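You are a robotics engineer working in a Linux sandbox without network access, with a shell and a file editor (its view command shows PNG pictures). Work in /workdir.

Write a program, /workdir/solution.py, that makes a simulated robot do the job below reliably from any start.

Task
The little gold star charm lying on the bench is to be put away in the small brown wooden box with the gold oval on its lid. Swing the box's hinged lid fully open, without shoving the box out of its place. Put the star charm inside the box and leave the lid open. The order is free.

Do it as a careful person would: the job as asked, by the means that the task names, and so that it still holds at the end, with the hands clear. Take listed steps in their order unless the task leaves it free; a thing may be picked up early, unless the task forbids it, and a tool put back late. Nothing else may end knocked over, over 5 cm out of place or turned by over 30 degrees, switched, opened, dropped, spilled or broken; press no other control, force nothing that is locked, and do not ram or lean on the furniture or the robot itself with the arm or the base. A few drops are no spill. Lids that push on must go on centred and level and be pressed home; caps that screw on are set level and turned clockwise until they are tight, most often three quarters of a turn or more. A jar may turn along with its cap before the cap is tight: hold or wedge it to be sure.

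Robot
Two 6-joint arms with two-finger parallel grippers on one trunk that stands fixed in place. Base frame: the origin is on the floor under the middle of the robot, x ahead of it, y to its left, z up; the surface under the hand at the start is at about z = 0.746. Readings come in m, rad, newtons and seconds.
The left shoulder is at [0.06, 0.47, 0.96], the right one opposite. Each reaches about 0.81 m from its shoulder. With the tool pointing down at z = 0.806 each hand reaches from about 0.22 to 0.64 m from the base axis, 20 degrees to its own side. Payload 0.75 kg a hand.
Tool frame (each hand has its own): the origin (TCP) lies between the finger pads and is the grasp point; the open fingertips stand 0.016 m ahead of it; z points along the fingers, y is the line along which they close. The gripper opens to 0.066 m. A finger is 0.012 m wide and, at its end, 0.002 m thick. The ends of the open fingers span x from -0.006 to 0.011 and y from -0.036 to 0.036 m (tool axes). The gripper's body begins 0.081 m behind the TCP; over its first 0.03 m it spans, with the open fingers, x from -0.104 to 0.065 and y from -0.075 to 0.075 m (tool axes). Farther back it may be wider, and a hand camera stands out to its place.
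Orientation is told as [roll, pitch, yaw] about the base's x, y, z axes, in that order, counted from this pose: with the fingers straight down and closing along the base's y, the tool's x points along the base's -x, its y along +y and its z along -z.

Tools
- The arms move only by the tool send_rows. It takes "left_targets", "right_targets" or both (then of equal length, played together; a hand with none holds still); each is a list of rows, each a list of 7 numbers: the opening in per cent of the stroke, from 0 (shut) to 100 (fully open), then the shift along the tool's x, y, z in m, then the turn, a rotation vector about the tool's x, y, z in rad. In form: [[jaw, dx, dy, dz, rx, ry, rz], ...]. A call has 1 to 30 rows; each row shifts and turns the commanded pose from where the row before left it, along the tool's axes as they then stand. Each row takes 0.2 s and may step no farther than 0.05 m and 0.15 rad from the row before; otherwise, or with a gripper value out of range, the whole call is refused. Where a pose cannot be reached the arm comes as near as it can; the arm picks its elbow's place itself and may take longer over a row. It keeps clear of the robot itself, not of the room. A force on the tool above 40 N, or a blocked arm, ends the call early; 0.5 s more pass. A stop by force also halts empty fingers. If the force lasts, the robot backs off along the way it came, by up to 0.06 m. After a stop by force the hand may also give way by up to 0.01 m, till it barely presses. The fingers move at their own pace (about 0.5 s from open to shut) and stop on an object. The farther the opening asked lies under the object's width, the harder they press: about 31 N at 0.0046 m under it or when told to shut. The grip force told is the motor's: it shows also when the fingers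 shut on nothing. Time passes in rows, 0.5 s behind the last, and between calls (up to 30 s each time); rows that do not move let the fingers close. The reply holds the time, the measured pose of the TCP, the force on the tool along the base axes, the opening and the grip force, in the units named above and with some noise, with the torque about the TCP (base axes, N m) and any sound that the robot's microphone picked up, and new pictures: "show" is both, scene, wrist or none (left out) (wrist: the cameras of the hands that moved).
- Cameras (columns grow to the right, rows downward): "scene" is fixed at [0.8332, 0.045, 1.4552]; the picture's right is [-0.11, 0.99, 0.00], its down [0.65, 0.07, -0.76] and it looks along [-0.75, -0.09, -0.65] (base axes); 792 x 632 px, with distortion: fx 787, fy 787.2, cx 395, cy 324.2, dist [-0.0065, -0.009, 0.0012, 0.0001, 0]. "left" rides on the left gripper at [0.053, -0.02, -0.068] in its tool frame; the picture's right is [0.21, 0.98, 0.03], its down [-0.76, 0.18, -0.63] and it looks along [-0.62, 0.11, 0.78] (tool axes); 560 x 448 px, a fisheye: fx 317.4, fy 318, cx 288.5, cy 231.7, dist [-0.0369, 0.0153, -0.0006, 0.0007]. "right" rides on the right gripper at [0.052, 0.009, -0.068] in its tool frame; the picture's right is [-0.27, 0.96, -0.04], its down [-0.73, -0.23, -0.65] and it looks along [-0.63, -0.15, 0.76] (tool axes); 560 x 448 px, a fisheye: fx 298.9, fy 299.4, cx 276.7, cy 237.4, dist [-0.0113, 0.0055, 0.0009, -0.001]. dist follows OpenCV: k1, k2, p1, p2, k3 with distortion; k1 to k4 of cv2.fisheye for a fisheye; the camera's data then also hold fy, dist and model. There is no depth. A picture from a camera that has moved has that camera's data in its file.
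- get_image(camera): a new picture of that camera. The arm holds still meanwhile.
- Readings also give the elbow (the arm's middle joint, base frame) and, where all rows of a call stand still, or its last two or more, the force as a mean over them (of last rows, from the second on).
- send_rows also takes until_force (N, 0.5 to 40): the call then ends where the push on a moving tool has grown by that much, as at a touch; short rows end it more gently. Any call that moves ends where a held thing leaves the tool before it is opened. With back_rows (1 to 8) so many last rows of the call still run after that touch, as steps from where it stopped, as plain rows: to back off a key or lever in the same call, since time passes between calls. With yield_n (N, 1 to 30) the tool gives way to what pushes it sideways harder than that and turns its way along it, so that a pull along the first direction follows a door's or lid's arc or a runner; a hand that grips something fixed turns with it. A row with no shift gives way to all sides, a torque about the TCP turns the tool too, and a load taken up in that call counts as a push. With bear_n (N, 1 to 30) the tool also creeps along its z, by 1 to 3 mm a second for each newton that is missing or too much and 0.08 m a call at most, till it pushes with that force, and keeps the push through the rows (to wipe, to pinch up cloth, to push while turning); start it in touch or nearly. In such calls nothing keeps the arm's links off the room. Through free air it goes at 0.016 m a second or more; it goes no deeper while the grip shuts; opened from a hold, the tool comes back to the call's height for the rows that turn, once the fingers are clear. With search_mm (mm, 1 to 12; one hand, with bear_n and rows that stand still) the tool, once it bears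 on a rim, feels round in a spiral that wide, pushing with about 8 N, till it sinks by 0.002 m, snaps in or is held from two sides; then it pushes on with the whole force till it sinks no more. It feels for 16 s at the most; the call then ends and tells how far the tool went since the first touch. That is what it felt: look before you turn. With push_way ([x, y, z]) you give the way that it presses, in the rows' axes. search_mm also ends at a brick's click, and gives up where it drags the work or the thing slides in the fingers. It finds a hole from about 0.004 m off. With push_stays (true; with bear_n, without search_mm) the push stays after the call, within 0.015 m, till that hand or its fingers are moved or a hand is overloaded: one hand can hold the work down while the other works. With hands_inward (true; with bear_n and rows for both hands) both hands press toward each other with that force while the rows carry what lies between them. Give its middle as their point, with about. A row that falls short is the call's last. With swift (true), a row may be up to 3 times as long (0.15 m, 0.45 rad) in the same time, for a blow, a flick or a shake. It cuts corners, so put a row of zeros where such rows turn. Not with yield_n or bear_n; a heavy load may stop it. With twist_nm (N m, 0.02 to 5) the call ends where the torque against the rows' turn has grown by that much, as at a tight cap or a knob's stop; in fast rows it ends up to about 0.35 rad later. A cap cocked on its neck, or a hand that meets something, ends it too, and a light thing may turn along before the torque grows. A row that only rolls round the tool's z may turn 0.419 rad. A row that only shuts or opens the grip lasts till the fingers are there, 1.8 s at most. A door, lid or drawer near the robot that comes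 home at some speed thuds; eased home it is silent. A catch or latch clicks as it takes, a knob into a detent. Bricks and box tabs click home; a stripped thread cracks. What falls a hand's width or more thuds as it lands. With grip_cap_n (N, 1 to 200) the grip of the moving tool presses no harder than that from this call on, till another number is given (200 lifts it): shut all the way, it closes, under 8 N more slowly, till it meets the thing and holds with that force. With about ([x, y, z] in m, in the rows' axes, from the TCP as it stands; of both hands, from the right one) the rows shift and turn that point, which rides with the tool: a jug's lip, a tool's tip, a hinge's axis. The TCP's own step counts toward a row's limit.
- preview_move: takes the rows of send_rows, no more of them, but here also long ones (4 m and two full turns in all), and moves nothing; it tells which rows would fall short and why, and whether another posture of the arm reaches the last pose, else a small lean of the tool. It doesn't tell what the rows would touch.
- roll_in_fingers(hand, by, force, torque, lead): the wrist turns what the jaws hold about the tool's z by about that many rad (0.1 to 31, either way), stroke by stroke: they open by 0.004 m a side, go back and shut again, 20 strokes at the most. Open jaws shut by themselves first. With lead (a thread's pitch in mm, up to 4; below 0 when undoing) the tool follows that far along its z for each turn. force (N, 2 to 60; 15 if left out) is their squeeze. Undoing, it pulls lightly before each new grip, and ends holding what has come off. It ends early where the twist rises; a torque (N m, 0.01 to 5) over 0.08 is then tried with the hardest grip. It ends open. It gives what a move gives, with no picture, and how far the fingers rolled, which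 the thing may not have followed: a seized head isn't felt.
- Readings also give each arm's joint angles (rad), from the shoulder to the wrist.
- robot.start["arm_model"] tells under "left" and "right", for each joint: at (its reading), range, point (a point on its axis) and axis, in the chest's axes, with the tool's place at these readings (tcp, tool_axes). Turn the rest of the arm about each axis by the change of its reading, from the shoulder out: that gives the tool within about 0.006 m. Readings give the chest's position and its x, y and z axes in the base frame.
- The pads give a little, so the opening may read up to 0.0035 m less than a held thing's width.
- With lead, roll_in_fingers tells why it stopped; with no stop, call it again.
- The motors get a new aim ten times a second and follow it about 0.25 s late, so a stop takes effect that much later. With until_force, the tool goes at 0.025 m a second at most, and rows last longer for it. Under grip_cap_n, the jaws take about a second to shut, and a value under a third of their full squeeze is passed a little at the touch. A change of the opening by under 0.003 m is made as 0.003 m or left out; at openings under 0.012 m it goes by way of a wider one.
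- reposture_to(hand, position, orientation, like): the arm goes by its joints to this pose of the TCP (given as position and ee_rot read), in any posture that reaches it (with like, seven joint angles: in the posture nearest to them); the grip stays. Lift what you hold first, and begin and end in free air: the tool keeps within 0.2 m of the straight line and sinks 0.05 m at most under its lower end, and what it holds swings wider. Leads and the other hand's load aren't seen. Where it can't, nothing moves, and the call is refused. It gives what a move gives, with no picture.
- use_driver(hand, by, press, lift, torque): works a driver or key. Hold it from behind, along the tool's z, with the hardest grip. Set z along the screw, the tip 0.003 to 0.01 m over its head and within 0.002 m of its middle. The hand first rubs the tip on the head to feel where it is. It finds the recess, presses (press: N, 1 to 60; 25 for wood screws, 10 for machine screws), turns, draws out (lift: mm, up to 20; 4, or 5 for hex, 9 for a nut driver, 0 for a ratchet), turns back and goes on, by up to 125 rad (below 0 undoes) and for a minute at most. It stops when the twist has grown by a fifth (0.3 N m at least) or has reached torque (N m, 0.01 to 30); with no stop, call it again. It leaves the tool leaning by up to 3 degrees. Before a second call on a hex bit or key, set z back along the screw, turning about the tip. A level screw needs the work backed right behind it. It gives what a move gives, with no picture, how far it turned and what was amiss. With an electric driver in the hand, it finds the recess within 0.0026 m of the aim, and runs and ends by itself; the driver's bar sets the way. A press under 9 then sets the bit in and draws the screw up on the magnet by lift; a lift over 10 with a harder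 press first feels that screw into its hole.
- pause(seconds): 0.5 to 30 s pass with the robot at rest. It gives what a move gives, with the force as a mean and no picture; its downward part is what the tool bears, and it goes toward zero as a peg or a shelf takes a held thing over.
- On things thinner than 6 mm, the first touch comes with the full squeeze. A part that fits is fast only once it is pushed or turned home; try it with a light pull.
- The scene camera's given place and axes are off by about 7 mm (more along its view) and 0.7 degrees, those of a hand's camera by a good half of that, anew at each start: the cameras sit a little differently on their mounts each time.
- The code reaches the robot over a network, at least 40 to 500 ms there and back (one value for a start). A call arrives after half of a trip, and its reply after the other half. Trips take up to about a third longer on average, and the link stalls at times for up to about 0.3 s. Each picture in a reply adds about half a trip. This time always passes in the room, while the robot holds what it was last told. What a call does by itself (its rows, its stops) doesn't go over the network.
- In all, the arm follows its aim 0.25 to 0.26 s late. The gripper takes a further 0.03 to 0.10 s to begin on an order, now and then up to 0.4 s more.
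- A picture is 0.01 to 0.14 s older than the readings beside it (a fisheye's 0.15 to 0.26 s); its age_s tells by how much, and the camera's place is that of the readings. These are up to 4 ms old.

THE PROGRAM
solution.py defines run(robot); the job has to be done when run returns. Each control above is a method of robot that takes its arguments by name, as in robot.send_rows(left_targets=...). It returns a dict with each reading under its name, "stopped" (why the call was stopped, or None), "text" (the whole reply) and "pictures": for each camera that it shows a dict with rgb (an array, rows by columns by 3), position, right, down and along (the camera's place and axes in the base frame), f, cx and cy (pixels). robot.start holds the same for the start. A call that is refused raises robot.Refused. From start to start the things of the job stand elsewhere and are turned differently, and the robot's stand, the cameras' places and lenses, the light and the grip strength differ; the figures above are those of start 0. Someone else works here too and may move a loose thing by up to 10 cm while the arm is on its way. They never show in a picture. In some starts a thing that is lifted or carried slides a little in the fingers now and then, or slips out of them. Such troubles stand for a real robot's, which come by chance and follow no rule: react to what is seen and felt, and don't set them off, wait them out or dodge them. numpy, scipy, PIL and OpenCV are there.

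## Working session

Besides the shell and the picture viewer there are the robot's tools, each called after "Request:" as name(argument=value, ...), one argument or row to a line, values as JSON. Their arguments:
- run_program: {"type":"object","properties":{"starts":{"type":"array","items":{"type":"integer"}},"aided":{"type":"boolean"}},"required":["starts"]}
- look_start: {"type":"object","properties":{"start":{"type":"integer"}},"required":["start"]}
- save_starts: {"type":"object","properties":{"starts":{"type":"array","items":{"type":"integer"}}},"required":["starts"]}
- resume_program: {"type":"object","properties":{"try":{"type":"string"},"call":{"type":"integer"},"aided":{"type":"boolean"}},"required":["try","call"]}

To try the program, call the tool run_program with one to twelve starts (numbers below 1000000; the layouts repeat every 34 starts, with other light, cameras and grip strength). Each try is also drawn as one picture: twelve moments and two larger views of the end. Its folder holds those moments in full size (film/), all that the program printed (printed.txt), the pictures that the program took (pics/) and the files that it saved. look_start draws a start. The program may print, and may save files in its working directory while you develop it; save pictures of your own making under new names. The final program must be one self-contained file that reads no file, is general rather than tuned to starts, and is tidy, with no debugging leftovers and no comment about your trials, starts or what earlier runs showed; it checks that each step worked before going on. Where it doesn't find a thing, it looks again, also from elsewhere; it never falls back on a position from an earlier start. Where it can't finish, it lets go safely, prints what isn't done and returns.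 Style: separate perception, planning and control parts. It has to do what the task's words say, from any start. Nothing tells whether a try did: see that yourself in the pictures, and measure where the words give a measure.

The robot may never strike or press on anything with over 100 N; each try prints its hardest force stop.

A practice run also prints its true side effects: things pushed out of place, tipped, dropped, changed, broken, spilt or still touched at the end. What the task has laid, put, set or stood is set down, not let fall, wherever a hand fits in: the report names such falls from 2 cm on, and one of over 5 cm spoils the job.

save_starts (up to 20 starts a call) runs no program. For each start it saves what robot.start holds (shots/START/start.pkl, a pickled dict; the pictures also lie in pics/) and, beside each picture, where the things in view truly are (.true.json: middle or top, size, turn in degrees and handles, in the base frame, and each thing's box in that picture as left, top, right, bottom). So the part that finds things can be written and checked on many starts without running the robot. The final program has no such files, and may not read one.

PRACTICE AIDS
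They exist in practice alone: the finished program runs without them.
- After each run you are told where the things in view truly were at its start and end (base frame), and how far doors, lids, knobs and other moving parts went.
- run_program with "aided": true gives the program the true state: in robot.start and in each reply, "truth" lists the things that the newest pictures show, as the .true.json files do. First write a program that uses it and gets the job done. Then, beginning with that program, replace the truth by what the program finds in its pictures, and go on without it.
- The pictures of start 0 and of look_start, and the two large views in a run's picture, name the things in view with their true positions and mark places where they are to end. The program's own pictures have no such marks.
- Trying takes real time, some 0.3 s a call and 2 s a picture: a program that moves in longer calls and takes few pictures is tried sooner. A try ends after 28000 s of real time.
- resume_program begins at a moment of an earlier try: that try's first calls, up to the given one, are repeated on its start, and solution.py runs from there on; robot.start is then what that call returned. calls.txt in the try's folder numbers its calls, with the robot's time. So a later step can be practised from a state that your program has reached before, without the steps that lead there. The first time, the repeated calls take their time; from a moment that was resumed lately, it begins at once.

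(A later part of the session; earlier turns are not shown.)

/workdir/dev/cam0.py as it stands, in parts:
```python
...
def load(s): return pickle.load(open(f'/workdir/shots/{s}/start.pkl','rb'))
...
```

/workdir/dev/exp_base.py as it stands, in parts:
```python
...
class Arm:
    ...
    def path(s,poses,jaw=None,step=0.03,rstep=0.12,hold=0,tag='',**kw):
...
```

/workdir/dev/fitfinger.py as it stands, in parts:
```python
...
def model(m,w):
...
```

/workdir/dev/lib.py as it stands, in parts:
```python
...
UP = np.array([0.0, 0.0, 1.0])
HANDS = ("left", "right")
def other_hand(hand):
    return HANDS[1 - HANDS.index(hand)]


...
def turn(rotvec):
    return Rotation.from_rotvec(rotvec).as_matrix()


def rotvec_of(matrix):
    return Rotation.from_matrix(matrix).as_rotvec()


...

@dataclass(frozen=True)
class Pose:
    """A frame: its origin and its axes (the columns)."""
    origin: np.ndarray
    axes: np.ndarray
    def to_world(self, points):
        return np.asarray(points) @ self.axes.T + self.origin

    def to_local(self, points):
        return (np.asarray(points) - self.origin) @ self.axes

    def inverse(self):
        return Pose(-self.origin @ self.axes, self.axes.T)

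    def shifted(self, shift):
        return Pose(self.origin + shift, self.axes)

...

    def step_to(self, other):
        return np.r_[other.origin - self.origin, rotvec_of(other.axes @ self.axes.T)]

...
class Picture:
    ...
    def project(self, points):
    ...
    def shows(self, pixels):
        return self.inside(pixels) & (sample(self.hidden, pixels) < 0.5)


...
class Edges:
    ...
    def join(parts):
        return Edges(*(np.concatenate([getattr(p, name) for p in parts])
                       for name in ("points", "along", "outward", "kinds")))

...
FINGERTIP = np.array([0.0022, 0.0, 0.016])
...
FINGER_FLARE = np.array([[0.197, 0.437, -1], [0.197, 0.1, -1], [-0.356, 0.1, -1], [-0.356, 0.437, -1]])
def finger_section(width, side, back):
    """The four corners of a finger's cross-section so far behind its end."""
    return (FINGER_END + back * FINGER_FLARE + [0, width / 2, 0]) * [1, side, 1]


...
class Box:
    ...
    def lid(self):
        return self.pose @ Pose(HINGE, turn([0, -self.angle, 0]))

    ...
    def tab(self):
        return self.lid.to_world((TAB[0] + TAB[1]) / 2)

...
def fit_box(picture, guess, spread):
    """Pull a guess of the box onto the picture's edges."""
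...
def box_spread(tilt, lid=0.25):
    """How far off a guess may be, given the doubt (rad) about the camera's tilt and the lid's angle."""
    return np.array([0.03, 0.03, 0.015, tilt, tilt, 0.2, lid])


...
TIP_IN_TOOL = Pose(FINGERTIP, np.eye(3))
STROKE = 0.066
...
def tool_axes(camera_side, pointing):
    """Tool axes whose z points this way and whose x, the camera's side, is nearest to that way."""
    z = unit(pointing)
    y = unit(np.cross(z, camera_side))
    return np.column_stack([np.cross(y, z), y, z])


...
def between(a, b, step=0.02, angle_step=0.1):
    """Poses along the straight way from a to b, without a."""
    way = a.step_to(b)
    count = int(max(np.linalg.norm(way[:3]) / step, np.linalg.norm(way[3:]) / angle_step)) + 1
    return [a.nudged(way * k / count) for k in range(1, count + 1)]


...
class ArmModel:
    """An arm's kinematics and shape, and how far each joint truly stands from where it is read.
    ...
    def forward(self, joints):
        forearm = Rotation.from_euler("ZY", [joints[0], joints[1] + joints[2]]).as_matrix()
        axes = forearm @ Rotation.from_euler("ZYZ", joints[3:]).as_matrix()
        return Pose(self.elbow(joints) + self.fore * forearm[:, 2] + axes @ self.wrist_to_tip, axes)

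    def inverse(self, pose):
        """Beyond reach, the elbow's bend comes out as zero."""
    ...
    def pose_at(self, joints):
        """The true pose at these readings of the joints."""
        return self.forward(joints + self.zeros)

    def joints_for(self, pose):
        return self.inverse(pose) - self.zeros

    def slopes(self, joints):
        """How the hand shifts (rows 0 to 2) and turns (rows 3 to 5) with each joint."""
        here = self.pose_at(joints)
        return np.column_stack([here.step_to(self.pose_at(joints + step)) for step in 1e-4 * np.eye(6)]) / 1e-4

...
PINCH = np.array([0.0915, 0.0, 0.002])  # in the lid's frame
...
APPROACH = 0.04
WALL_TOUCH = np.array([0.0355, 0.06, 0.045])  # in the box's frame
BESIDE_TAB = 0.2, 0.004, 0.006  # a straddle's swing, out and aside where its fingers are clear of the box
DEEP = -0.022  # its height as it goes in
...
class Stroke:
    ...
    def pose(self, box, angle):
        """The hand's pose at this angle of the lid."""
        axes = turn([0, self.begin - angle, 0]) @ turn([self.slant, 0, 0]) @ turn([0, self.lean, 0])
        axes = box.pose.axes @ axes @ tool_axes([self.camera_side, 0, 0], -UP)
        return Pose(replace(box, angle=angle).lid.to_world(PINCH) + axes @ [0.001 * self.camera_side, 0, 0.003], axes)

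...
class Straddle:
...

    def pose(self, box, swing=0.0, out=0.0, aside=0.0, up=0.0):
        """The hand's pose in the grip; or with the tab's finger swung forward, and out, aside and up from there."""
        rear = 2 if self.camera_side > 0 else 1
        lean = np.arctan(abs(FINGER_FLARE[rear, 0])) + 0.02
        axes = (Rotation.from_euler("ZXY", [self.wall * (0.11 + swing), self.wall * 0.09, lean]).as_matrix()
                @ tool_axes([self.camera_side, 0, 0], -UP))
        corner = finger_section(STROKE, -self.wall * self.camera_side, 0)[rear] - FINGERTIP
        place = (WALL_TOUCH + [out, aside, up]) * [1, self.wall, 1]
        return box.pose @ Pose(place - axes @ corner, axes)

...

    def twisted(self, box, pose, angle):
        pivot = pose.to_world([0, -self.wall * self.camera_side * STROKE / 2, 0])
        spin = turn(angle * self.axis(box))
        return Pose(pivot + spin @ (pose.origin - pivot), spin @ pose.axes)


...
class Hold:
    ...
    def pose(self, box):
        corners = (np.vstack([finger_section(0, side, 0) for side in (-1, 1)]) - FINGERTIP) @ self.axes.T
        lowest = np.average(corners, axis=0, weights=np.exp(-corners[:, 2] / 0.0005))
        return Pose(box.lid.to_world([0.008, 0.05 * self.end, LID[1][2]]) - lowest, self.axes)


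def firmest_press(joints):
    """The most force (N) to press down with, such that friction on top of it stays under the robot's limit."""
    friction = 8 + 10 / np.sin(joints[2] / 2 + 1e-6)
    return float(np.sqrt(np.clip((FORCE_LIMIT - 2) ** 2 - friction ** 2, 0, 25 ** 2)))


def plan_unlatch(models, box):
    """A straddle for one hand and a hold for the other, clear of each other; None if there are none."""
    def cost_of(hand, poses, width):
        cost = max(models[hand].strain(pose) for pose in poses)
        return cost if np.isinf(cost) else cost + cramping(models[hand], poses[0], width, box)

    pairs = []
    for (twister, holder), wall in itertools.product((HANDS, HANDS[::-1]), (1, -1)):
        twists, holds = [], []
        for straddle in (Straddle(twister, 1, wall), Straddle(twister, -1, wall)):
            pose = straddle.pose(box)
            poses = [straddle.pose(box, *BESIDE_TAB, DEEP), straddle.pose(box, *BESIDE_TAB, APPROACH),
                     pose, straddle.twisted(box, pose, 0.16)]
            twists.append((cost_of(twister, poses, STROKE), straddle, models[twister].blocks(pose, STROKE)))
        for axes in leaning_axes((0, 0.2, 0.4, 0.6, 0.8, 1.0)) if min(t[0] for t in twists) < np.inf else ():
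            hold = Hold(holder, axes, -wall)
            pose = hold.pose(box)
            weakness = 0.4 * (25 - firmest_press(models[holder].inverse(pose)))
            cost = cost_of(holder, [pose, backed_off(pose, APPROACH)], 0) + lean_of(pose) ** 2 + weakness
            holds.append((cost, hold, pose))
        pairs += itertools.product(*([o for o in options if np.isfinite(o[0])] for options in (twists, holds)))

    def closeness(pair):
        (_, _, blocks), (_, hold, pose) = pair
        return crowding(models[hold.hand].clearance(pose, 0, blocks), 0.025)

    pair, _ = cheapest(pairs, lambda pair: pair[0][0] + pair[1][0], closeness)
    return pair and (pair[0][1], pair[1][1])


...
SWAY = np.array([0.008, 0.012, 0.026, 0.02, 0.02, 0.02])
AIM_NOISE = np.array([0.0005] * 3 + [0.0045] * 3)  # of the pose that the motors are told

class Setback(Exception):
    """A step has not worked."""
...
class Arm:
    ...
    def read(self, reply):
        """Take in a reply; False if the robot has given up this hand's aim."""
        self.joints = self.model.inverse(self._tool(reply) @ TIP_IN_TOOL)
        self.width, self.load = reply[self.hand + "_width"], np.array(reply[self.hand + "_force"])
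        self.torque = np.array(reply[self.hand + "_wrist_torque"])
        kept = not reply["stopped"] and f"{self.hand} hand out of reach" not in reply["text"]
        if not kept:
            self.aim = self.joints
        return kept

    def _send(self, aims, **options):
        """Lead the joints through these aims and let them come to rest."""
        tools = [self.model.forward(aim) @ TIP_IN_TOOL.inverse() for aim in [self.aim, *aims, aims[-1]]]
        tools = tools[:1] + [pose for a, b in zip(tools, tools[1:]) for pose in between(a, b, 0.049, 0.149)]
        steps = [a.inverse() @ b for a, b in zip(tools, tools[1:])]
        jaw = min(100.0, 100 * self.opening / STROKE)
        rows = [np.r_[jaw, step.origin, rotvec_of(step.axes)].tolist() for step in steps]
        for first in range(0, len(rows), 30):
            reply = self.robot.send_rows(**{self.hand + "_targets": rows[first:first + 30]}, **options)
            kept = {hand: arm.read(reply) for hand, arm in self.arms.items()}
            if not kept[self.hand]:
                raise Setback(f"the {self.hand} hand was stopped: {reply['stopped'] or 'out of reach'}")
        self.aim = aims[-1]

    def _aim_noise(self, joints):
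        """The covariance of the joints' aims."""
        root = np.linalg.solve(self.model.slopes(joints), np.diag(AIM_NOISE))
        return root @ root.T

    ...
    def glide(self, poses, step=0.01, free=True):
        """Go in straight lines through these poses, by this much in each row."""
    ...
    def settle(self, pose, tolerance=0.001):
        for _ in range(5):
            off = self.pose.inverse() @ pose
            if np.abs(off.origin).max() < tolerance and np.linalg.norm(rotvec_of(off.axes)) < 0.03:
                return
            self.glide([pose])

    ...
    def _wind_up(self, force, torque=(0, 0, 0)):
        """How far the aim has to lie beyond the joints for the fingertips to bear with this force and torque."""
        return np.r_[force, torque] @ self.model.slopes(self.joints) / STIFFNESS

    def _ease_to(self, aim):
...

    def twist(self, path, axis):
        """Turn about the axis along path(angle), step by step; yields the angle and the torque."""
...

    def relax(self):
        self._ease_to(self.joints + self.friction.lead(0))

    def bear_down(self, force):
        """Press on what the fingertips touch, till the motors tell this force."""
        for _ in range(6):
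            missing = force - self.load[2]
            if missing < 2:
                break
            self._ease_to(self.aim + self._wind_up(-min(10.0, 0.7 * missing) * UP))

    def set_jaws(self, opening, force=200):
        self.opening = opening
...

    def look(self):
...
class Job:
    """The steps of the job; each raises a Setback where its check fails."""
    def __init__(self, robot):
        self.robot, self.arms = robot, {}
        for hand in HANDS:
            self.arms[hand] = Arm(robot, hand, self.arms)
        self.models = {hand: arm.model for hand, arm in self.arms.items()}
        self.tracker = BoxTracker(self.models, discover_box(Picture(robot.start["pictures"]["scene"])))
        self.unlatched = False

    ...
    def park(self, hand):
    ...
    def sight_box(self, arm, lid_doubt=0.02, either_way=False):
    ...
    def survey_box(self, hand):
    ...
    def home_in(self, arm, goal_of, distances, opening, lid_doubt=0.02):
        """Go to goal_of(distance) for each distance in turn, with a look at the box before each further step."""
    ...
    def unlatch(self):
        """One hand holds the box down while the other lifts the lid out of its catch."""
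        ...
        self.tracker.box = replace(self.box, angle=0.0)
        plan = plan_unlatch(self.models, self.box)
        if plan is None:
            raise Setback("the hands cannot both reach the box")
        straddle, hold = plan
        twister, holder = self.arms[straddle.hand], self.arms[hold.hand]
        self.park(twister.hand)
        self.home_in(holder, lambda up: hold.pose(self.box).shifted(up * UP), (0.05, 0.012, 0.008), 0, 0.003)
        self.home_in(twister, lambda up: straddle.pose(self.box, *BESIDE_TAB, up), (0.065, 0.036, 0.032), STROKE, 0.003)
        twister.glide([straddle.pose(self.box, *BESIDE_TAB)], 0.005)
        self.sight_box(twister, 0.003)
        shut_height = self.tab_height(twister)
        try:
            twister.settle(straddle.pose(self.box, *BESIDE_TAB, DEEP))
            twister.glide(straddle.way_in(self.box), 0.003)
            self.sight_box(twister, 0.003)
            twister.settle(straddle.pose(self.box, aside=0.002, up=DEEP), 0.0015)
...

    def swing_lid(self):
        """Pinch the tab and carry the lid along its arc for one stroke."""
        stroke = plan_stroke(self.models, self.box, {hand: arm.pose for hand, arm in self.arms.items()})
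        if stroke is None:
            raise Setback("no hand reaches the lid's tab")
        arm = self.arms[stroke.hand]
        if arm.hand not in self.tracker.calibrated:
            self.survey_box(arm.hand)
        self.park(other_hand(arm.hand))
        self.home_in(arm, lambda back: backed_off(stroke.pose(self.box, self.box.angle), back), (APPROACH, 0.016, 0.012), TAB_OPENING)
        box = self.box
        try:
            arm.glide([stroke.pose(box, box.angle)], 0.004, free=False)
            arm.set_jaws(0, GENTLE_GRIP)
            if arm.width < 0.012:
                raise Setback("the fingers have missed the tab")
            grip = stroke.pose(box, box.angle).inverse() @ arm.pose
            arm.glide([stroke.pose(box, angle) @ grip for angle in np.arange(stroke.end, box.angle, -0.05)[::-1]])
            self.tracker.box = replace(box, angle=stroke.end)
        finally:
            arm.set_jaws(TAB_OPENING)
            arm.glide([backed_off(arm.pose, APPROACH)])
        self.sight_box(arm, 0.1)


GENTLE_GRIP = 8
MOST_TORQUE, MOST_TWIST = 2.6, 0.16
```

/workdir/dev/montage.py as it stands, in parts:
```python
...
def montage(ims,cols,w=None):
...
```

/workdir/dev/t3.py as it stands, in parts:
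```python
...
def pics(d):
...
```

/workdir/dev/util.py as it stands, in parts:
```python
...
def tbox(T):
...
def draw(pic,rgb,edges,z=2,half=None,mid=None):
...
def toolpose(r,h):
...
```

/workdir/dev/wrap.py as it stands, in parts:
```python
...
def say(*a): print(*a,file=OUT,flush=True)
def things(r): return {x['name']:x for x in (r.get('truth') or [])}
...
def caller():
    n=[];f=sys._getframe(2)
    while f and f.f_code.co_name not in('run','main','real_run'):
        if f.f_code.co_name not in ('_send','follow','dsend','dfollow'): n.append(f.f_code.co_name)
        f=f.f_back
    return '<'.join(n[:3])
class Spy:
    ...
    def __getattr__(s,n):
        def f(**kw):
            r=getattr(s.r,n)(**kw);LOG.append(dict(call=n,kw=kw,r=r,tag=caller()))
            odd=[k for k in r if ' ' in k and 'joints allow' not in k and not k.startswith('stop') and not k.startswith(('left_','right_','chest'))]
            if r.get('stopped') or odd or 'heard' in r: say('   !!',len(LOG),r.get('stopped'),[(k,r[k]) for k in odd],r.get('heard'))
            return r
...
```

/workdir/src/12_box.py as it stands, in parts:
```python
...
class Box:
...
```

```bash
cd /workdir; python - <<'E'
import sys;sys.path.insert(0,'dev')
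from util import *
np.set_printoptions(precision=1)
D=pickle.load(open('runs/031_start14/log.pkl','rb'));L=D['log'];m=ArmModel(D['start'],'left',np.array([.05,0,-.068]))
q0=None
for i in range(33,48):
    e=L[i];r=e['r']
    if 'left_force' not in r: continue
    q=np.array(r['left_joint angles']);q=m.inverse(toolpose(r,'left')@TIP_IN_TOOL);J=m.slopes(q);F=np.array(r['left_force']);T=np.array(r['left_wrist_torque'])
    P=m.pose_at(q);tau=np.r_[F,T+np.cross(-P.axes@FINGERTIP,F)]@J
    print(i+1,e['tag'][:14],'bend %.2f'%q[2],'dq',((q-q0)*1e3).round() if q0 is not None else '','lead',((e['aim']-e['q'])*1e3).round() if e.get('h')=='left' else '','tau',tau,'F %.0f'%np.linalg.norm(F));q0=q
for d in ('030_start1','030_start14'):
  D=pickle.load(open(f'runs/{d}/log.pkl','rb'));L=D['log'];m=ArmModel(D['start'],'right',np.array([.05,0,-.068]));R=[]
  for e in L[3:]:
    r=e['r'];q=e['q'];J=m.slopes(q);F=np.array(r['right_force']);T=np.array(r['right_wrist_torque']);P=m.pose_at(q);tau=np.r_[F,T+np.cross(-P.axes@FINGERTIP,F)]@J
    R.append(np.r_[q[2],np.linalg.norm(F),tau,(e['aim']-q)*1e3])
  R=np.array(R)
  for a in (R[:50],R[51:101],R[102:]): print(d,'bend %.2f'%a[:,0].mean(),'Fmax %.0f'%a[:,1].max(),'tau lo',a[:,2:7].min(0),'hi',a[:,2:7].max(0),'corr',[round(np.corrcoef(a[:,2+j],a[:,8+j])[0,1],1).item() for j in range(5)])
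E
```

```text
34 glide<settle<u bend 0.77 dq  lead [ 2.  3. 15. -2. -7.  6.] tau [ 0.2 -3.3 -2.5 -0.2 -0.5 -0.1] F 7
35 glide<unlatch bend 0.60 dq [ -23.   83. -174.   24.  126.  146.] lead [-3.  7. -1. -2. -2.  9.] tau [-1.1  3.7  7.6  0.2  6.  -0.1] F 32
37 glide<settle<u bend 0.60 dq [ 1.  0. -1. -1.  2.  7.] lead [ -5. -41.  15.  -7.  -9.   8.] tau [ 0.9  1.2 -1.6  0.3 -2.7 -0.1] F 12
38 glide<settle<u bend 0.60 dq [ 0. -3.  5.  0. -4.  1.] lead [ -5. -38.  11.  -7.  -5.   7.] tau [ 2.   0.3 -3.7  0.5 -4.2 -0. ] F 22
39 glide<settle<u bend 0.59 dq [ 1.  9. -8. -1.  8. -1.] lead [ -6.   1.  19.  -6. -13.   8.] tau [ 0.7 -0.2  2.3  0.4  2.7 -0. ] F 13
40 glide<settle<u bend 0.58 dq [ -1.   1. -10.   2.   4.   1.] lead [ -5. -48.  29.  -8. -17.   7.] tau [ 1.9  0.8 -2.3  0.6 -2.8 -0.1] F 17
41 glide<settle<u bend 0.58 dq [-0.  1. -6.  0.  4. -1.] lead [ -5. -50.  34.  -8. -21.   8.] tau [ 0.7  4.2  3.5  0.8  1.3 -0. ] F 10
42 glide<unlatch bend 0.54 dq [  0. -13. -42.  -3.  54. -15.] lead [ -6. -57.  26.  -3. -14.   3.] tau [ 1.   2.8 -0.9  0.4 -3.   0. ] F 15
43 set_jaws<unlat bend 0.55 dq [-0. -6. 10.  1. -7.  0.] lead  tau [-0.1 -0.5 -0.7 -0.1 -0.5 -0. ] F 3
44 set_jaws<unlat bend 0.55 dq [0. 0. 0. 0. 0. 0.] lead [0. 0. 0. 0. 0. 0.] tau [-0.3  0.4  0.1  0.  -0.1 -0. ] F 1
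45 _ease_to<relax bend 0.55 dq [ 0. -1.  2.  1.  1. -2.] lead [ -1. -17.   1.   1.   0.   3.] tau [ 1.7 -3.1 -6.8 -0.1 -5.6 -0.1] F 32
46 _ease_to<relax bend 0.55 dq [0. 0. 0. 0. 0. 0.] lead  tau [ 1.4 -3.1 -6.5 -0.1 -5.2 -0. ] F 29
47 glide<unlatch bend 0.55 dq [0. 0. 0. 0. 0. 0.] lead  tau [ 1.5 -2.  -5.8  0.  -5.1  0. ] F 29
48 glide<unlatch bend 0.57 dq [ 1. -9. 17. -3. -9. -1.] lead  tau [-0.7  2.   2.3  0.1  1.5 -0. ] F 8
030_start1 bend 0.60 Fmax 32 tau lo [-0.7 -2.7 -6.9 -0.4 -5.8] hi [0.9 3.9 6.6 0.4 5.1] corr [-0.5, 0.8, -0.7, -0.4, 0.6]
030_start1 bend 0.82 Fmax 27 tau lo [-1.  -2.7 -6.5 -0.3 -5. ] hi [0.8 3.6 6.2 0.4 4.3] corr [-0.7, 0.6, -0.8, -0.1, 0.7]
030_start1 bend 1.35 Fmax 18 tau lo [-0.6 -2.  -4.9 -0.3 -3.7] hi [0.7 3.1 5.1 0.5 3.4] corr [-0.6, -0.0, -0.9, -0.3, 0.3]
030_start14 bend 0.60 Fmax 33 tau lo [-0.6 -2.4 -7.1 -0.3 -6.3] hi [0.9 3.8 6.7 0.4 5.4] corr [-0.6, 0.8, -0.7, -0.2, 0.7]
030_start14 bend 0.82 Fmax 28 tau lo [-0.8 -2.5 -6.6 -0.4 -5.1] hi [0.6 3.9 6.4 0.2 4.5] corr [-0.4, 0.7, -0.8, -0.4, 0.7]
030_start14 bend 1.35 Fmax 19 tau lo [-0.6 -2.2 -5.3 -0.4 -4. ] hi [0.5 3.6 5.4 0.4 3.2] corr [-0.6, -0.1, -0.8, 0.1, 0.4]
```

```bash
cd /workdir; python - <<'E'
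import sys;sys.path.insert(0,'dev')
from t3 import *
C=[]
for d in sorted(glob.glob('runs/02[2-9]*')+glob.glob('runs/031*')):
    try:
        for i,e,p in pics(d):
            if 'box' not in e: continue
            b=Box(Pose(*e['box'][:2]),e['box'][2]);eye=b.pose.to_local(p.pose.origin);v=eye-[0.05,0.01,0.03]
            if eye[0]>0.075 and p.shows(p.project(b.pose.to_world([[0.05,0,0.03],[0.06,0.02,0.03]]))).all(): C.append((np.linalg.norm(v),d,i,e,p,b))
    except Exception as x: pass
C.sort(key=lambda c:c[0]);ims=[];seen=set()
for r,d,i,e,p,b in C:
    if d in seen: continue
    seen.add(d);print(round(r,3),d,i,b.pose.to_local(p.pose.origin))
    pts=np.array([[x,y,0.03] for x in (0.0425,0.0475,0.0525,0.0575) for y in (-0.005,0,0.005,0.01,0.02)])
    ims.append(draw(p,e['r']['pictures'][e['h']]['rgb'],b.pose.to_world(pts),3,220))
    if len(ims)==3:break
cv2.imwrite('view/a.png',montage(ims,3,440))
E
```

```text
0.138 runs/025_start3 61 [0.12 0.01 0.15]
```

View /workdir/view/a.png

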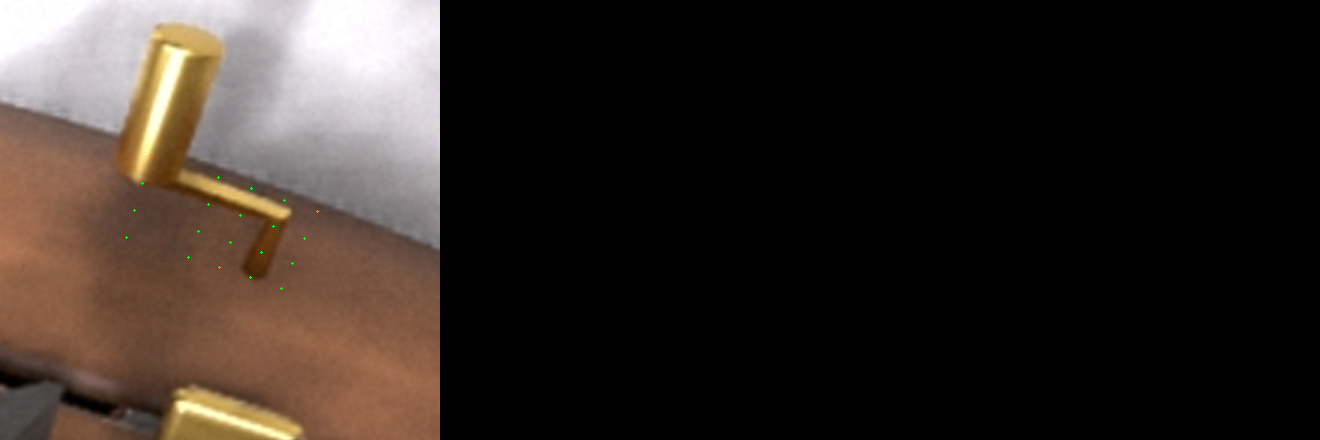

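```bash
cd /workdir; python - <<'E'
p='src/21_plan.py';s=open(p).read()
a=s.index('WALL_TOUCH =');b=s.index('\n\n@dataclass(frozen=True)\nclass Stroke')
s=s[:a]+'''WALL_TOUCH = np.array([0.037, 0.06, 0.045])  # in the box's frame
'''+s[b:]
a=s.index('    def pose(self, box, swing');b=s.index('@dataclass(frozen=True)\nclass Hold')
s=s[:a]+'''    def pose(self, box, swing=0.085, out=0.0, aside=0.0, up=0.0):
        """The hand's pose in the grip; or swung otherwise, with the wall's finger out, aside and up from there."""
        rear = 2 if self.camera_side > 0 else 1
        lean = np.arctan(abs(FINGER_FLARE[rear, 0])) + 0.02
        axes = (Rotation.from_euler("ZXY", [self.wall * swing, self.wall * 0.09, lean]).as_matrix()
                @ tool_axes([self.camera_side, 0, 0], -UP))
        corner = finger_section(STROKE, -self.wall * self.camera_side, 0)[rear] - FINGERTIP
        place = (WALL_TOUCH + [out, aside, up]) * [1, self.wall, 1]
        return box.pose @ Pose(place - axes @ corner, axes)

    def before_box(self, box, up):
        return self.pose(box, -0.01, 0.011, -0.002, up)

    def way_in(self, box):
        """The one finger comes to lean on the tab, then the other swings in around the box's corner."""
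        return [self.pose(box, -0.01, 0.0095, 0.0035), self.pose(box, 0.045, 0.003, 0.0035), self.pose(box, aside=0.003)]

    def axis(self, box):
        return -self.wall * box.front

    def twisted(self, box, pose, angle):
        return pose.turned_about(pose.to_world([0, -self.wall * self.camera_side * STROKE / 2, 0]), angle * self.axis(box))

    def way_out(self, box, pose, untwist):
        """Loosen the grip and swing off the wall, both about the tab so that it stays up; then leave the tab."""
        loose = pose.turned_about(box.tab, -untwist * self.axis(box)).shifted(0.0015 * UP)
        off_wall = loose.turned_about(box.tab, -0.1 * self.wall * UP).shifted(0.003 * box.front)
        return [loose, off_wall, off_wall.shifted(0.006 * box.front - 0.005 * self.wall * box.side)]


'''+s[b:]
s=s.replace('''[straddle.pose(box, *BESIDE_TAB, DEEP), straddle.pose(box, *BESIDE_TAB, APPROACH),
                     pose, straddle.twisted(box, pose, 0.16)]''','''[pose, straddle.before_box(box, APPROACH), straddle.twisted(box, pose, MOST_TWIST)]''')
s=s.replace("WALL_TOUCH = np.array([0.037, 0.06, 0.045])  # in the box's frame\n","WALL_TOUCH = np.array([0.037, 0.06, 0.045])  # in the box's frame\nMOST_TWIST = 0.12\n")
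s=s.replace("box.lid.to_world([0.008, 0.05","box.lid.to_world([0.006, 0.05")
open(p,'w').write(s)

p='src/00_head.py';s=open(p).read()
s=s.replace('''    def step_to(''','''    def turned_about(self, point, rotvec):
        spin = turn(rotvec)
        return Pose(point + spin @ (self.origin - point), spin @ self.axes)

    def step_to(''')
open(p,'w').write(s)

p='src/30_arm.py';s=open(p).read()
a=s.index('    def _send');b=s.index('    def _aim_noise')
s=s[:a]+'''    def _play(self, aims, **options):
        """Lead the joints through these aims and let them come to rest; False if the robot stops short."""
        tools = [self.model.forward(aim) @ TIP_IN_TOOL.inverse() for aim in [self.aim, *aims, aims[-1]]]
        tools = tools[:1] + [pose for a, b in zip(tools, tools[1:]) for pose in between(a, b, 0.049, 0.149)]
        steps = [a.inverse() @ b for a, b in zip(tools, tools[1:])]
        jaw = min(100.0, 100 * self.opening / STROKE)
        rows = [np.r_[jaw, step.origin, rotvec_of(step.axes)].tolist() for step in steps]
        for first in range(0, len(rows), 30):
            reply = self.robot.send_rows(**{self.hand + "_targets": rows[first:first + 30]}, **options)
            kept = {hand: arm.read(reply) for hand, arm in self.arms.items()}
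            if not kept[self.hand]:
                return False
        self.aim = aims[-1]
        return True

    def _send(self, aims, **options):
        """Play the aims. In a far-stretched arm mere friction reads like a collision, so such an arm goes on."""
        for _ in range(4):
            if self._play(aims, **options):
                return
            if self.joints[2] > STRETCHED or "force" not in self.stop:
                break
            aims = aims[np.linalg.norm(np.array(aims) - self.joints, axis=1).argmin():]
        raise Setback(f"the {self.hand} hand was stopped: {self.stop or 'out of reach'}")

'''+s[b:]
s=s.replace('''        kept = not reply["stopped"] and''','''        self.stop = reply["stopped"] or ""
        kept = not self.stop and''')
s=s.replace("AIM_NOISE =","STRETCHED = 0.8  # the elbow's bend\nAIM_NOISE =")
a=s.index('    def twist');b=s.index('    def relax')
s=s[:a]+'''    def twist(self, path, axis, force):
        """Turn about the axis along path(angle), step by step and bearing with a force; yields angle and torque."""
        across = axis - (axis @ self.pose.axes[:, 2]) * self.pose.axes[:, 2]
        angle = torque = 0.0
        while True:
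            here, ahead = (self.model.joints_for(path(angle + step)) for step in (0, 0.012))
            lead = self.friction.lead(np.clip((ahead - here) / 0.002, -1, 1))
            self._ease_to(ahead + lead + self._wind_up(force, max(torque, 0.3) * axis))
            angle, torque = path(0.0).step_to(self.pose)[3:] @ across / (axis @ across), -self.torque @ axis
            yield angle, torque

'''+s[b:]
s=s.replace('''    def bear_down(self, force):
        """Press on what the fingertips touch, till the motors tell this force."""''','''    def bear_down(self, force, slant):
        """Press on what the fingertips touch, down and a little along slant, till the motors tell this force."""''')
s=s.replace("self._wind_up(-min(10.0, 0.7 * missing) * UP)","self._wind_up(min(10.0, 0.7 * missing) * (slant - UP))").replace("if missing < 2:","if missing < 3:")
open(p,'w').write(s)

p='src/40_job.py';s=open(p).read()
a=s.index('        self.home_in(twister');b=s.index('    def swing_lid')
s=s[:a]+'''        self.home_in(twister, lambda up: straddle.before_box(self.box, up), (0.065, 0.036, 0.032), STROKE, 0.003)
        twister.glide([straddle.before_box(self.box, 0.003)], 0.005)
        self.sight_box(twister, 0.003)
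        shut_height = self.tab_height(twister)
        try:
            self.take_straddle(twister, straddle)
            holder.settle(hold.pose(self.box).shifted(0.004 * UP))
            holder.glide([hold.pose(self.box).shifted(-0.003 * UP)], 0.002, free=False)
            self.twist_lid_up(twister, holder, straddle)
        finally:
            twister.set_jaws(STROKE)
            jam = max(0.0, twister.width - STROKE)
            loose, *clear = straddle.way_out(self.box, twister.pose, 0.025 + 80 * jam)
            twister.glide([loose], free=False)
            holder.relax()
            twister.glide(clear, 0.003, free=False)
            holder.glide([holder.pose.shifted(0.03 * UP)], 0.005, free=False)
        rise = self.tab_height(twister) - shut_height
        twister.glide([twister.pose.shifted(0.06 * UP)])
        if rise < 0.002:
            raise Setback("the lid's catch has not let go")
        self.tracker.box = replace(self.box, angle=rise / PINCH[0])
        self.unlatched = True

    def tab_height(self, arm):
        return fit_box(arm.look(), self.box, box_spread(0.005, 0.04)).tab[2]

    def take_straddle(self, arm, straddle):
        arm.settle(straddle.before_box(self.box, 0.003), 0.0015)
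        arm.glide(straddle.way_in(self.box), 0.003)
        arm.set_jaws(STROKE - 0.01, GENTLE_GRIP)
        self.sight_box(arm, 0.003)
        wall_finger = [0, -straddle.wall * straddle.camera_side * STROKE / 2, 0]
        too_far_out = (arm.pose.to_world(wall_finger) - straddle.pose(self.box).to_world(wall_finger)) @ self.box.front
        if arm.width < STROKE - 0.005 or too_far_out > 0.004:
            raise Setback("the fingers have missed the box")

    def twist_lid_up(self, twister, holder, straddle):
        """Twist till the jaws have no more way to give; each further attempt wedges them a little harder."""
        box = self.box
        press = firmest_press(holder.joints), 0.12 * box.front
        holder.bear_down(*press)
        twister.set_jaws(STROKE - 0.01)
        grip, widest = twister.pose, STROKE - 0.0001 + 0.0002 * self.twists
        self.twists += 1
        turning = twister.twist(lambda angle: straddle.twisted(box, grip, angle), straddle.axis(box),
                                5 * UP - 2 * straddle.wall * box.side)
        for angle, torque in itertools.islice(turning, 15):
            if torque > MOST_TORQUE or angle > MOST_TWIST or (angle > 0.05 and twister.width > widest):
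                return
            holder.bear_down(*press)

'''+s[b:]
s=s.replace("MOST_TORQUE, MOST_TWIST = 2.6, 0.16","MOST_TORQUE = 2.6").replace("self.unlatched = False","self.unlatched, self.twists = False, 0")
open(p,'w').write(s)
E
cat > dev/e15.py <<'E'
def run(robot):
    J=Job(robot)
    for h in HANDS: J.park(h)
    J.survey_box('left' if J.box.pose.origin[1]>0 else 'right')
    tw=Job.twist_lid_up
    def dtw(s,arm,ho,st):
        d=st.pose(s.box).step_to(arm.pose);A=s.box.pose.axes
        say('   k grip off',d[:3]@A*1e3,np.degrees(d[3:]@A),'w',round(arm.width*1e3,1),'bend',round(arm.joints[2],2));tw(s,arm,ho,st)
    Job.twist_lid_up=dtw
    for k in range(3):
        try: J.unlatch();break
        except Setback:
            for a in J.arms.values(): a.glide([a.pose.shifted(0.04*UP)])
E
bash dev/build.sh; cat dev/lib.py dev/e15.py dev/wrap.py > solution.py
```

```text
(no output)
```

Request:
run_program(
  starts=[1,14,19],
  aided=true,
)

```text
start 1: the program ran to its end; ended at 221 s after 134 calls; force stops 0; side effects: none; picture: runs/032_start1/film.png
truly, at the start (base frame, m): music box lid middle [0.329, 0.004, 0.822], turned to -0.0 degrees (shut 0.0, open 100.0); star charm middle [0.398, -0.161, 0.757], turned 63.0 degrees; music box middle [0.329, 0.004, 0.785], turned 98.0 degrees; music box crank middle [0.388, 0.03, 0.784], turned to 0.5 degrees (shut 0.0, open 360.0); nail drill bit middle [0.364, 0.264, 0.766], turned to 0.0 degrees (shut 0.0, open 360.0); ring middle [0.463, 0.177, 0.761], turned -68.0 degrees; bangle middle [0.5, 0.131, 0.763], turned -68.0 degrees; ring dish middle [0.494, 0.147, 0.76], turned -68.0 degrees; ring middle [0.497, 0.191, 0.762], turned -68.0 degrees; felt cleaning pad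 middle [0.505, 0.252, 0.768]; nail drill switch middle [0.384, 0.354, 0.784], slid to 0.0 (shut 0.0, open 0.008); make-up brush middle [0.51, 0.031, 0.764], turned 4.0 degrees; nail drill middle [0.383, 0.35, 0.767], turned -102.0 degrees; make-up brush middle [0.513, 0.002, 0.764], turned 4.0 degrees; nail polish cap middle [0.523, 0.341, 0.809], turned -64.0 degrees; brush washer key middle [0.477, -0.147, 0.782], slid to -0.0 (shut 0.0, open 0.002)
truly, at the end (base frame, m): music box lid middle [0.34, 0.004, 0.822], turned to -0.0 degrees (shut 0.0, open 100.0); star charm middle [0.398, -0.161, 0.757], turned 63.0 degrees; music box middle [0.339, 0.004, 0.785], turned 96.0 degrees; music box crank middle [0.399, 0.027, 0.787], turned to -8.3 degrees (shut 0.0, open 360.0); make-up brush middle [0.51, 0.031, 0.764], turned 4.0 degrees; make-up brush middle [0.513, 0.002, 0.764], turned 4.0 degrees; bangle middle [0.5, 0.131, 0.763], turned -68.0 degrees; ring dish middle [0.494, 0.147, 0.76], turned -68.0 degrees; ring middle [0.463, 0.177, 0.761], turned -68.0 degrees; make-up brush middle [0.52, -0.041, 0.764], turned 8.0 degrees; brush washer key middle [0.477, -0.147, 0.782], slid to -0.0 (shut 0.0, open 0.002); ring middle [0.497, 0.191, 0.762], turned -68.0 degrees; brush washer mat middle [0.543, -0.128, 0.788], turned to -0.0 degrees (shut 0.0, open 360.0); brush washer middle [0.529, -0.132, 0.793], turned -74.0 degrees; ultrasonic cleaner key middle [0.627, 0.015, 0.788], slid to -0.0 (shut 0.0, open 0.002); nail drill bit middle [0.364, 0.264, 0.766], turned to 0.0 degrees (shut 0.0, open 360.0)
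truly, parts that move: music box lid turns from 0 (shut) to 100 (open) degrees: -0 at the start, -0 to 2.5 on the way, -0 at the end; music box crank turns from 0 (shut) to 360 (open) degrees: 0.5 at the start, -8.3 to 1.5 on the way, -8.3 at the end; nail drill bit turns from 0 (shut) to 360 (open) degrees: 0 at the start, 0 to 0 on the way, 0 at the end; nail drill switch slides from 0 (shut) to 8 (open) mm: 0 at the start, 0 to 0 on the way, 0 at the end; brush washer key slides from 0 (shut) to 2 (open) mm: -0 at the start, -0 to -0 on the way, -0 at the end; bag sealer arm turns from 0 (shut) to 18 (open) degrees: -0 at the start, -0 to -0 on the way, -0 at the end; brush washer mat turns from 0 (shut) to 360 (open) degrees: -0 at the start, -0 to -0 on the way, -0 at the end; ultrasonic cleaner key slides from 0 (shut) to 2 (open) mm: -0 at the start, -0 to -0 on the way, -0 at the end

start 14: the program ran to its end; ended at 131 s after 75 calls; force stops 4, the hardest at 40 N; side effects: none; picture: runs/032_start14/film.png
truly, at the start (base frame, m): music box lid middle [0.422, 0.0, 0.811], turned to -0.0 degrees (shut 0.0, open 100.0); star charm middle [0.314, -0.091, 0.746], turned -92.0 degrees; music box middle [0.422, 0.0, 0.774], turned 134.0 degrees; music box crank middle [0.455, 0.055, 0.773], turned to 0.5 degrees (shut 0.0, open 360.0); brush washer key middle [0.561, -0.152, 0.771], slid to -0.0 (shut 0.0, open 0.002); nail drill bit middle [0.45, 0.205, 0.754], turned to 0.0 degrees (shut 0.0, open 360.0); nail drill switch middle [0.448, 0.296, 0.773], slid to 0.0 (shut 0.0, open 0.008); nail drill middle [0.448, 0.293, 0.756], turned -89.0 degrees; brush washer mat middle [0.616, -0.193, 0.776], turned to -0.0 degrees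 (shut 0.0, open 360.0); brush washer middle [0.604, -0.184, 0.781], turned -126.0 degrees; water jug middle [0.575, -0.339, 0.806], turned -109.0 degrees; bangle middle [0.526, 0.068, 0.751], turned -126.0 degrees; ring middle [0.545, 0.125, 0.75], turned -126.0 degrees; make-up brush middle [0.585, -0.06, 0.753], turned 1.0 degrees; ring dish middle [0.536, 0.081, 0.749], turned -126.0 degrees; make-up brush middle [0.598, -0.1, 0.753], turned -10.0 degrees
truly, at the end (base frame, m): music box lid middle [0.427, -0.003, 0.811], turned to -0.0 degrees (shut 0.0, open 100.0); star charm middle [0.314, -0.091, 0.746], turned -92.0 degrees; music box middle [0.426, -0.003, 0.774], turned 131.0 degrees; music box crank middle [0.462, 0.051, 0.772], turned to 2.3 degrees (shut 0.0, open 360.0); bangle middle [0.526, 0.068, 0.751], turned -126.0 degrees; ring dish middle [0.536, 0.081, 0.749], turned -126.0 degrees; ring middle [0.545, 0.125, 0.75], turned -126.0 degrees; ring middle [0.576, 0.103, 0.75], turned -126.0 degrees; nail drill bit middle [0.45, 0.205, 0.754], turned to 0.0 degrees (shut 0.0, open 360.0); make-up brush middle [0.584, -0.03, 0.753], turned 1.0 degrees; make-up brush middle [0.585, -0.06, 0.753], turned 1.0 degrees; felt cleaning pad middle [0.589, 0.19, 0.756]; make-up brush middle [0.598, -0.1, 0.753], turned -10.0 degrees; brush washer middle [0.604, -0.184, 0.781], turned -126.0 degrees; nail drill switch middle [0.448, 0.296, 0.773], slid to 0.0 (shut 0.0, open 0.008); nail polish cap middle [0.576, 0.284, 0.798], turned -69.0 degrees
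truly, parts that move: music box lid turns from 0 (shut) to 100 (open) degrees: -0 at the start, -0 to 1.2 on the way, -0 at the end; music box crank turns from 0 (shut) to 360 (open) degrees: 0.5 at the start, 0.5 to 2.3 on the way, 2.3 at the end; brush washer key slides from 0 (shut) to 2 (open) mm: -0 at the start, -0 to -0 on the way, -0 at the end; nail drill bit turns from 0 (shut) to 360 (open) degrees: 0 at the start, 0 to 0 on the way, 0 at the end; nail drill switch slides from 0 (shut) to 8 (open) mm: 0 at the start, 0 to 0 on the way, 0 at the end; brush washer mat turns from 0 (shut) to 360 (open) degrees: -0 at the start, -0 to -0 on the way, -0 at the end; bag sealer arm turns from 0 (shut) to 18 (open) degrees: -0 at the start, -0 to -0 on the way, -0 at the end; ultrasonic cleaner key slides from 0 (shut) to 2 (open) mm: -0 at the start, -0 to -0 on the way, -0 at the end
EXC

start 19: the program ran to its end; ended at 207 s after 122 calls; force stops 1, the hardest at 40 N; side effects: the hand isn't clear of music box lid; picture: runs/032_start19/film.png
truly, at the start (base frame, m): music box lid middle [0.307, 0.155, 0.819], turned to -0.0 degrees (shut 0.0, open 100.0); star charm middle [0.266, 0.054, 0.755], turned 93.0 degrees; music box middle [0.307, 0.155, 0.783], turned -166.0 degrees; nail drill switch middle [0.443, 0.357, 0.781], slid to 0.0 (shut 0.0, open 0.008); nail drill middle [0.446, 0.354, 0.764], turned -45.0 degrees; music box crank middle [0.275, 0.211, 0.781], turned to 0.5 degrees (shut 0.0, open 360.0); gel brush middle [0.571, 0.469, 0.831], turned -90.0 degrees; loose nail tip middle [0.448, 0.476, 0.754], turned 47.0 degrees; gel brush middle [0.571, 0.496, 0.831], turned -90.0 degrees; nail drill bit middle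 [0.508, 0.292, 0.763], turned to 0.0 degrees (shut 0.0, open 360.0); nail polish cap middle [0.596, 0.372, 0.807], turned -88.0 degrees; nail polish cap middle [0.596, 0.408, 0.807], turned -115.0 degrees; brush washer key middle [0.493, -0.132, 0.779], slid to -0.0 (shut 0.0, open 0.002); loose nail tip middle [0.519, 0.453, 0.754], turned -70.0 degrees; gel brush pot middle [0.571, 0.483, 0.794], turned -90.0 degrees; nail polish cap middle [0.616, 0.31, 0.807], turned -56.0 degrees
truly, at the end (base frame, m): music box lid middle [0.29, 0.202, 0.819], turned to 0.0 degrees (shut 0.0, open 100.0); star charm middle [0.266, 0.054, 0.755], turned 93.0 degrees; music box middle [0.29, 0.201, 0.783], turned -161.0 degrees; music box crank middle [0.269, 0.26, 0.765], turned to 85.1 degrees (shut 0.0, open 360.0); music box swan middle [0.316, 0.176, 0.786], turned to 107.8 degrees (shut 0.0, open 360.0); nail drill switch middle [0.443, 0.357, 0.781], slid to 0.0 (shut 0.0, open 0.008); nail drill middle [0.446, 0.354, 0.764], turned -45.0 degrees; nail drill bit middle [0.508, 0.292, 0.763], turned to 0.0 degrees (shut 0.0, open 360.0); loose nail tip middle [0.448, 0.476, 0.754], turned 47.0 degrees; felt cleaning pad middle [0.571, 0.248, 0.765]; ring dish middle [0.571, 0.143, 0.757], turned -90.0 degrees; bangle middle [0.571, 0.125, 0.76], turned -90.0 degrees; emery board middle [0.483, 0.563, 0.754], turned -87.0 degrees; loose nail tip middle [0.539, 0.521, 0.754], turned -35.0 degrees; emery board middle [0.517, 0.578, 0.754], turned -97.0 degrees; open pot of gel middle [0.586, 0.563, 0.762], turned -90.0 degrees
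truly, parts that move: music box lid turns from 0 (shut) to 100 (open) degrees: -0 at the start, -0 to 1.2 on the way, 0 at the end; nail drill switch slides from 0 (shut) to 8 (open) mm: 0 at the start, 0 to 0 on the way, 0 at the end; music box crank turns from 0 (shut) to 360 (open) degrees: 0.5 at the start, 0.2 to 85.1 on the way, 85.1 at the end; nail drill bit turns from 0 (shut) to 360 (open) degrees: 0 at the start, 0 to 0 on the way, 0 at the end; brush washer key slides from 0 (shut) to 2 (open) mm: -0 at the start, -0 to -0 on the way, -0 at the end; music box swan turns from 0 (shut) to 360 (open) degrees: 107.8 at the start, 107.8 to 107.8 on the way, 107.8 at the end
```

```bash
cd /workdir; cat > dev/tw.py <<'E'
from util import *
D=pickle.load(open(sys.argv[1]+'/log.pkl','rb'));L=D['log'];box=tbox(things(D['start']));p0=None;A=box.pose.axes
lo,hi=(int(sys.argv[2]),int(sys.argv[3])) if len(sys.argv)>2 else (0,999)
I=lambda v:' '.join('%d'%x for x in np.round(v));F=lambda v:' '.join('%.1f'%x for x in v)
h=None
for i,e in enumerate(L):
    if 'take_straddle' in e['tag'] and 'set_jaws' in e['tag']: h=e['h'];p0=Pose(*e['pose'])
    if 'home_in' in e['tag'] or 'park' in e['tag']: h=None
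    if h and 'left_force' in e['r'] and lo<=i+1<=hi:
        r=e['r'];o=other_hand(h);T=things(r);P=Pose(*e['pose']) if e.get('h')==h else None
        b=T.get('music box');bs=f"box {I((np.array(b['centre'])-box.pose.origin-0.031*UP)@A*1e3)} {b['yaw']:.0f} t{b['tilt']}" if b else ''
        print(i+1,e['tag'].replace('_play<','').replace('_ease_to<','')[:6],f"w{r[h+'_width']*1e3:.1f} g{r[h+'_grasp_force']:.0f}",f"p {F((P.origin-p0.origin)@A*1e3)} r {F(np.degrees(rotvec_of(P.axes@p0.axes.T)@A))}" if P else '-','F',I(r[h+'_force']@A),'T %.1f'%(r[h+'_wrist_torque']@A[:,0]),'H',I(r[o+'_force']@A),'lid',T.get('music box lid',{}).get('now'),bs,'STOP' if r['stopped'] else '')
E
sed -i "s/('_send','follow','dsend','dfollow')/('_play','_send','follow','dsend','dfollow')/; s/r.get('stopped'),\[(k/str(r.get('stopped'))[:60],[(k/" dev/wrap.py
grep -h 'grip off' runs/032*/out.txt; python dev/tw.py runs/032_start19 0 48; echo; python dev/tw.py runs/032_start1 80 96
```

```text
   k grip off [ 1.9  1.4 -1. ] [ 0.2 -0.2 -0.4] w 64.7 bend 0.73
   k grip off [1.9 1.1 0.9] [-0.  -0.2 -0.6] w 65.0 bend 0.71
   k grip off [ 2.2  2.  -3.5] [-0.  -0.4  0.1] w 64.3 bend 0.6
   k grip off [ 2.2 -2.4 -0.7] [-0.  -0.1  0.6] w 64.4 bend 2.0
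   k grip off [ 1.7 -2.1 -0.3] [-0.  -0.5  0.2] w 64.7 bend 2.18
38 set_ja w64.4 g7 p 0.0 0.0 0.0 r 0.0 0.0 0.0 F 12 9 2 T -0.4 H 18 -15 -5 lid 0.0 box -1 -2 0 -167 t0 
40 glide< w64.4 g8 - F 12 9 1 T -0.4 H -16 15 2 lid 0.0 box -1 -2 0 -167 t0 
41 glide< w64.4 g8 - F 12 9 2 T -0.4 H 19 -15 -5 lid 0.0 box -1 -2 0 -167 t0 
42 glide< w64.4 g8 - F 12 9 2 T -0.4 H 14 -10 -7 lid 0.0 box -1 -2 0 -167 t0 
43 glide< w64.4 g8 - F 11 9 2 T -0.3 H 8 -7 -7 lid 0.0 box -1 -2 0 -167 t0 
44 glide< w64.4 g8 - F 11 8 1 T -0.3 H -15 12 2 lid 0.0 box -1 -2 0 -167 t0 
45 glide< w64.4 g8 - F 12 8 1 T -0.3 H 0 0 10 lid 0.0 box -1 -2 0 -167 t0 
46 bear_d w64.4 g8 - F 10 8 3 T -0.4 H 19 -16 17 lid 0.0 box -1 -2 0 -167 t0 
47 bear_d w64.4 g8 - F 10 7 2 T -0.2 H 11 -9 21 lid -0.0 box -1 -2 0 -167 t0 
48 bear_d w64.4 g8 - F 11 7 3 T -0.2 H 12 -10 23 lid -0.0 box -1 -2 0 -167 t0 

91 set_ja w65.0 g7 p 0.0 0.0 0.0 r 0.0 0.0 0.0 F 12 -19 0 T -0.1 H 0 2 4 lid -0.0 box 0 1 0 98 t0 
93 glide< w65.0 g6 - F 12 -20 0 T 0.0 H 2 3 5 lid 0.0 box 0 1 0 98 t0 
94 glide< w65.0 g7 - F 12 -19 -1 T 0.1 H 1 4 12 lid 0.0 box 0 1 0 98 t0 
95 bear_d w65.0 g7 - F 13 -19 0 T 0.3 H 1 7 21 lid 0.0 box 0 1 0 98 t0 
96 bear_d w65.0 g6 - F 12 -20 0 T 0.3 H -3 0 20 lid 0.0 box 1 1 0 98 t0 
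```

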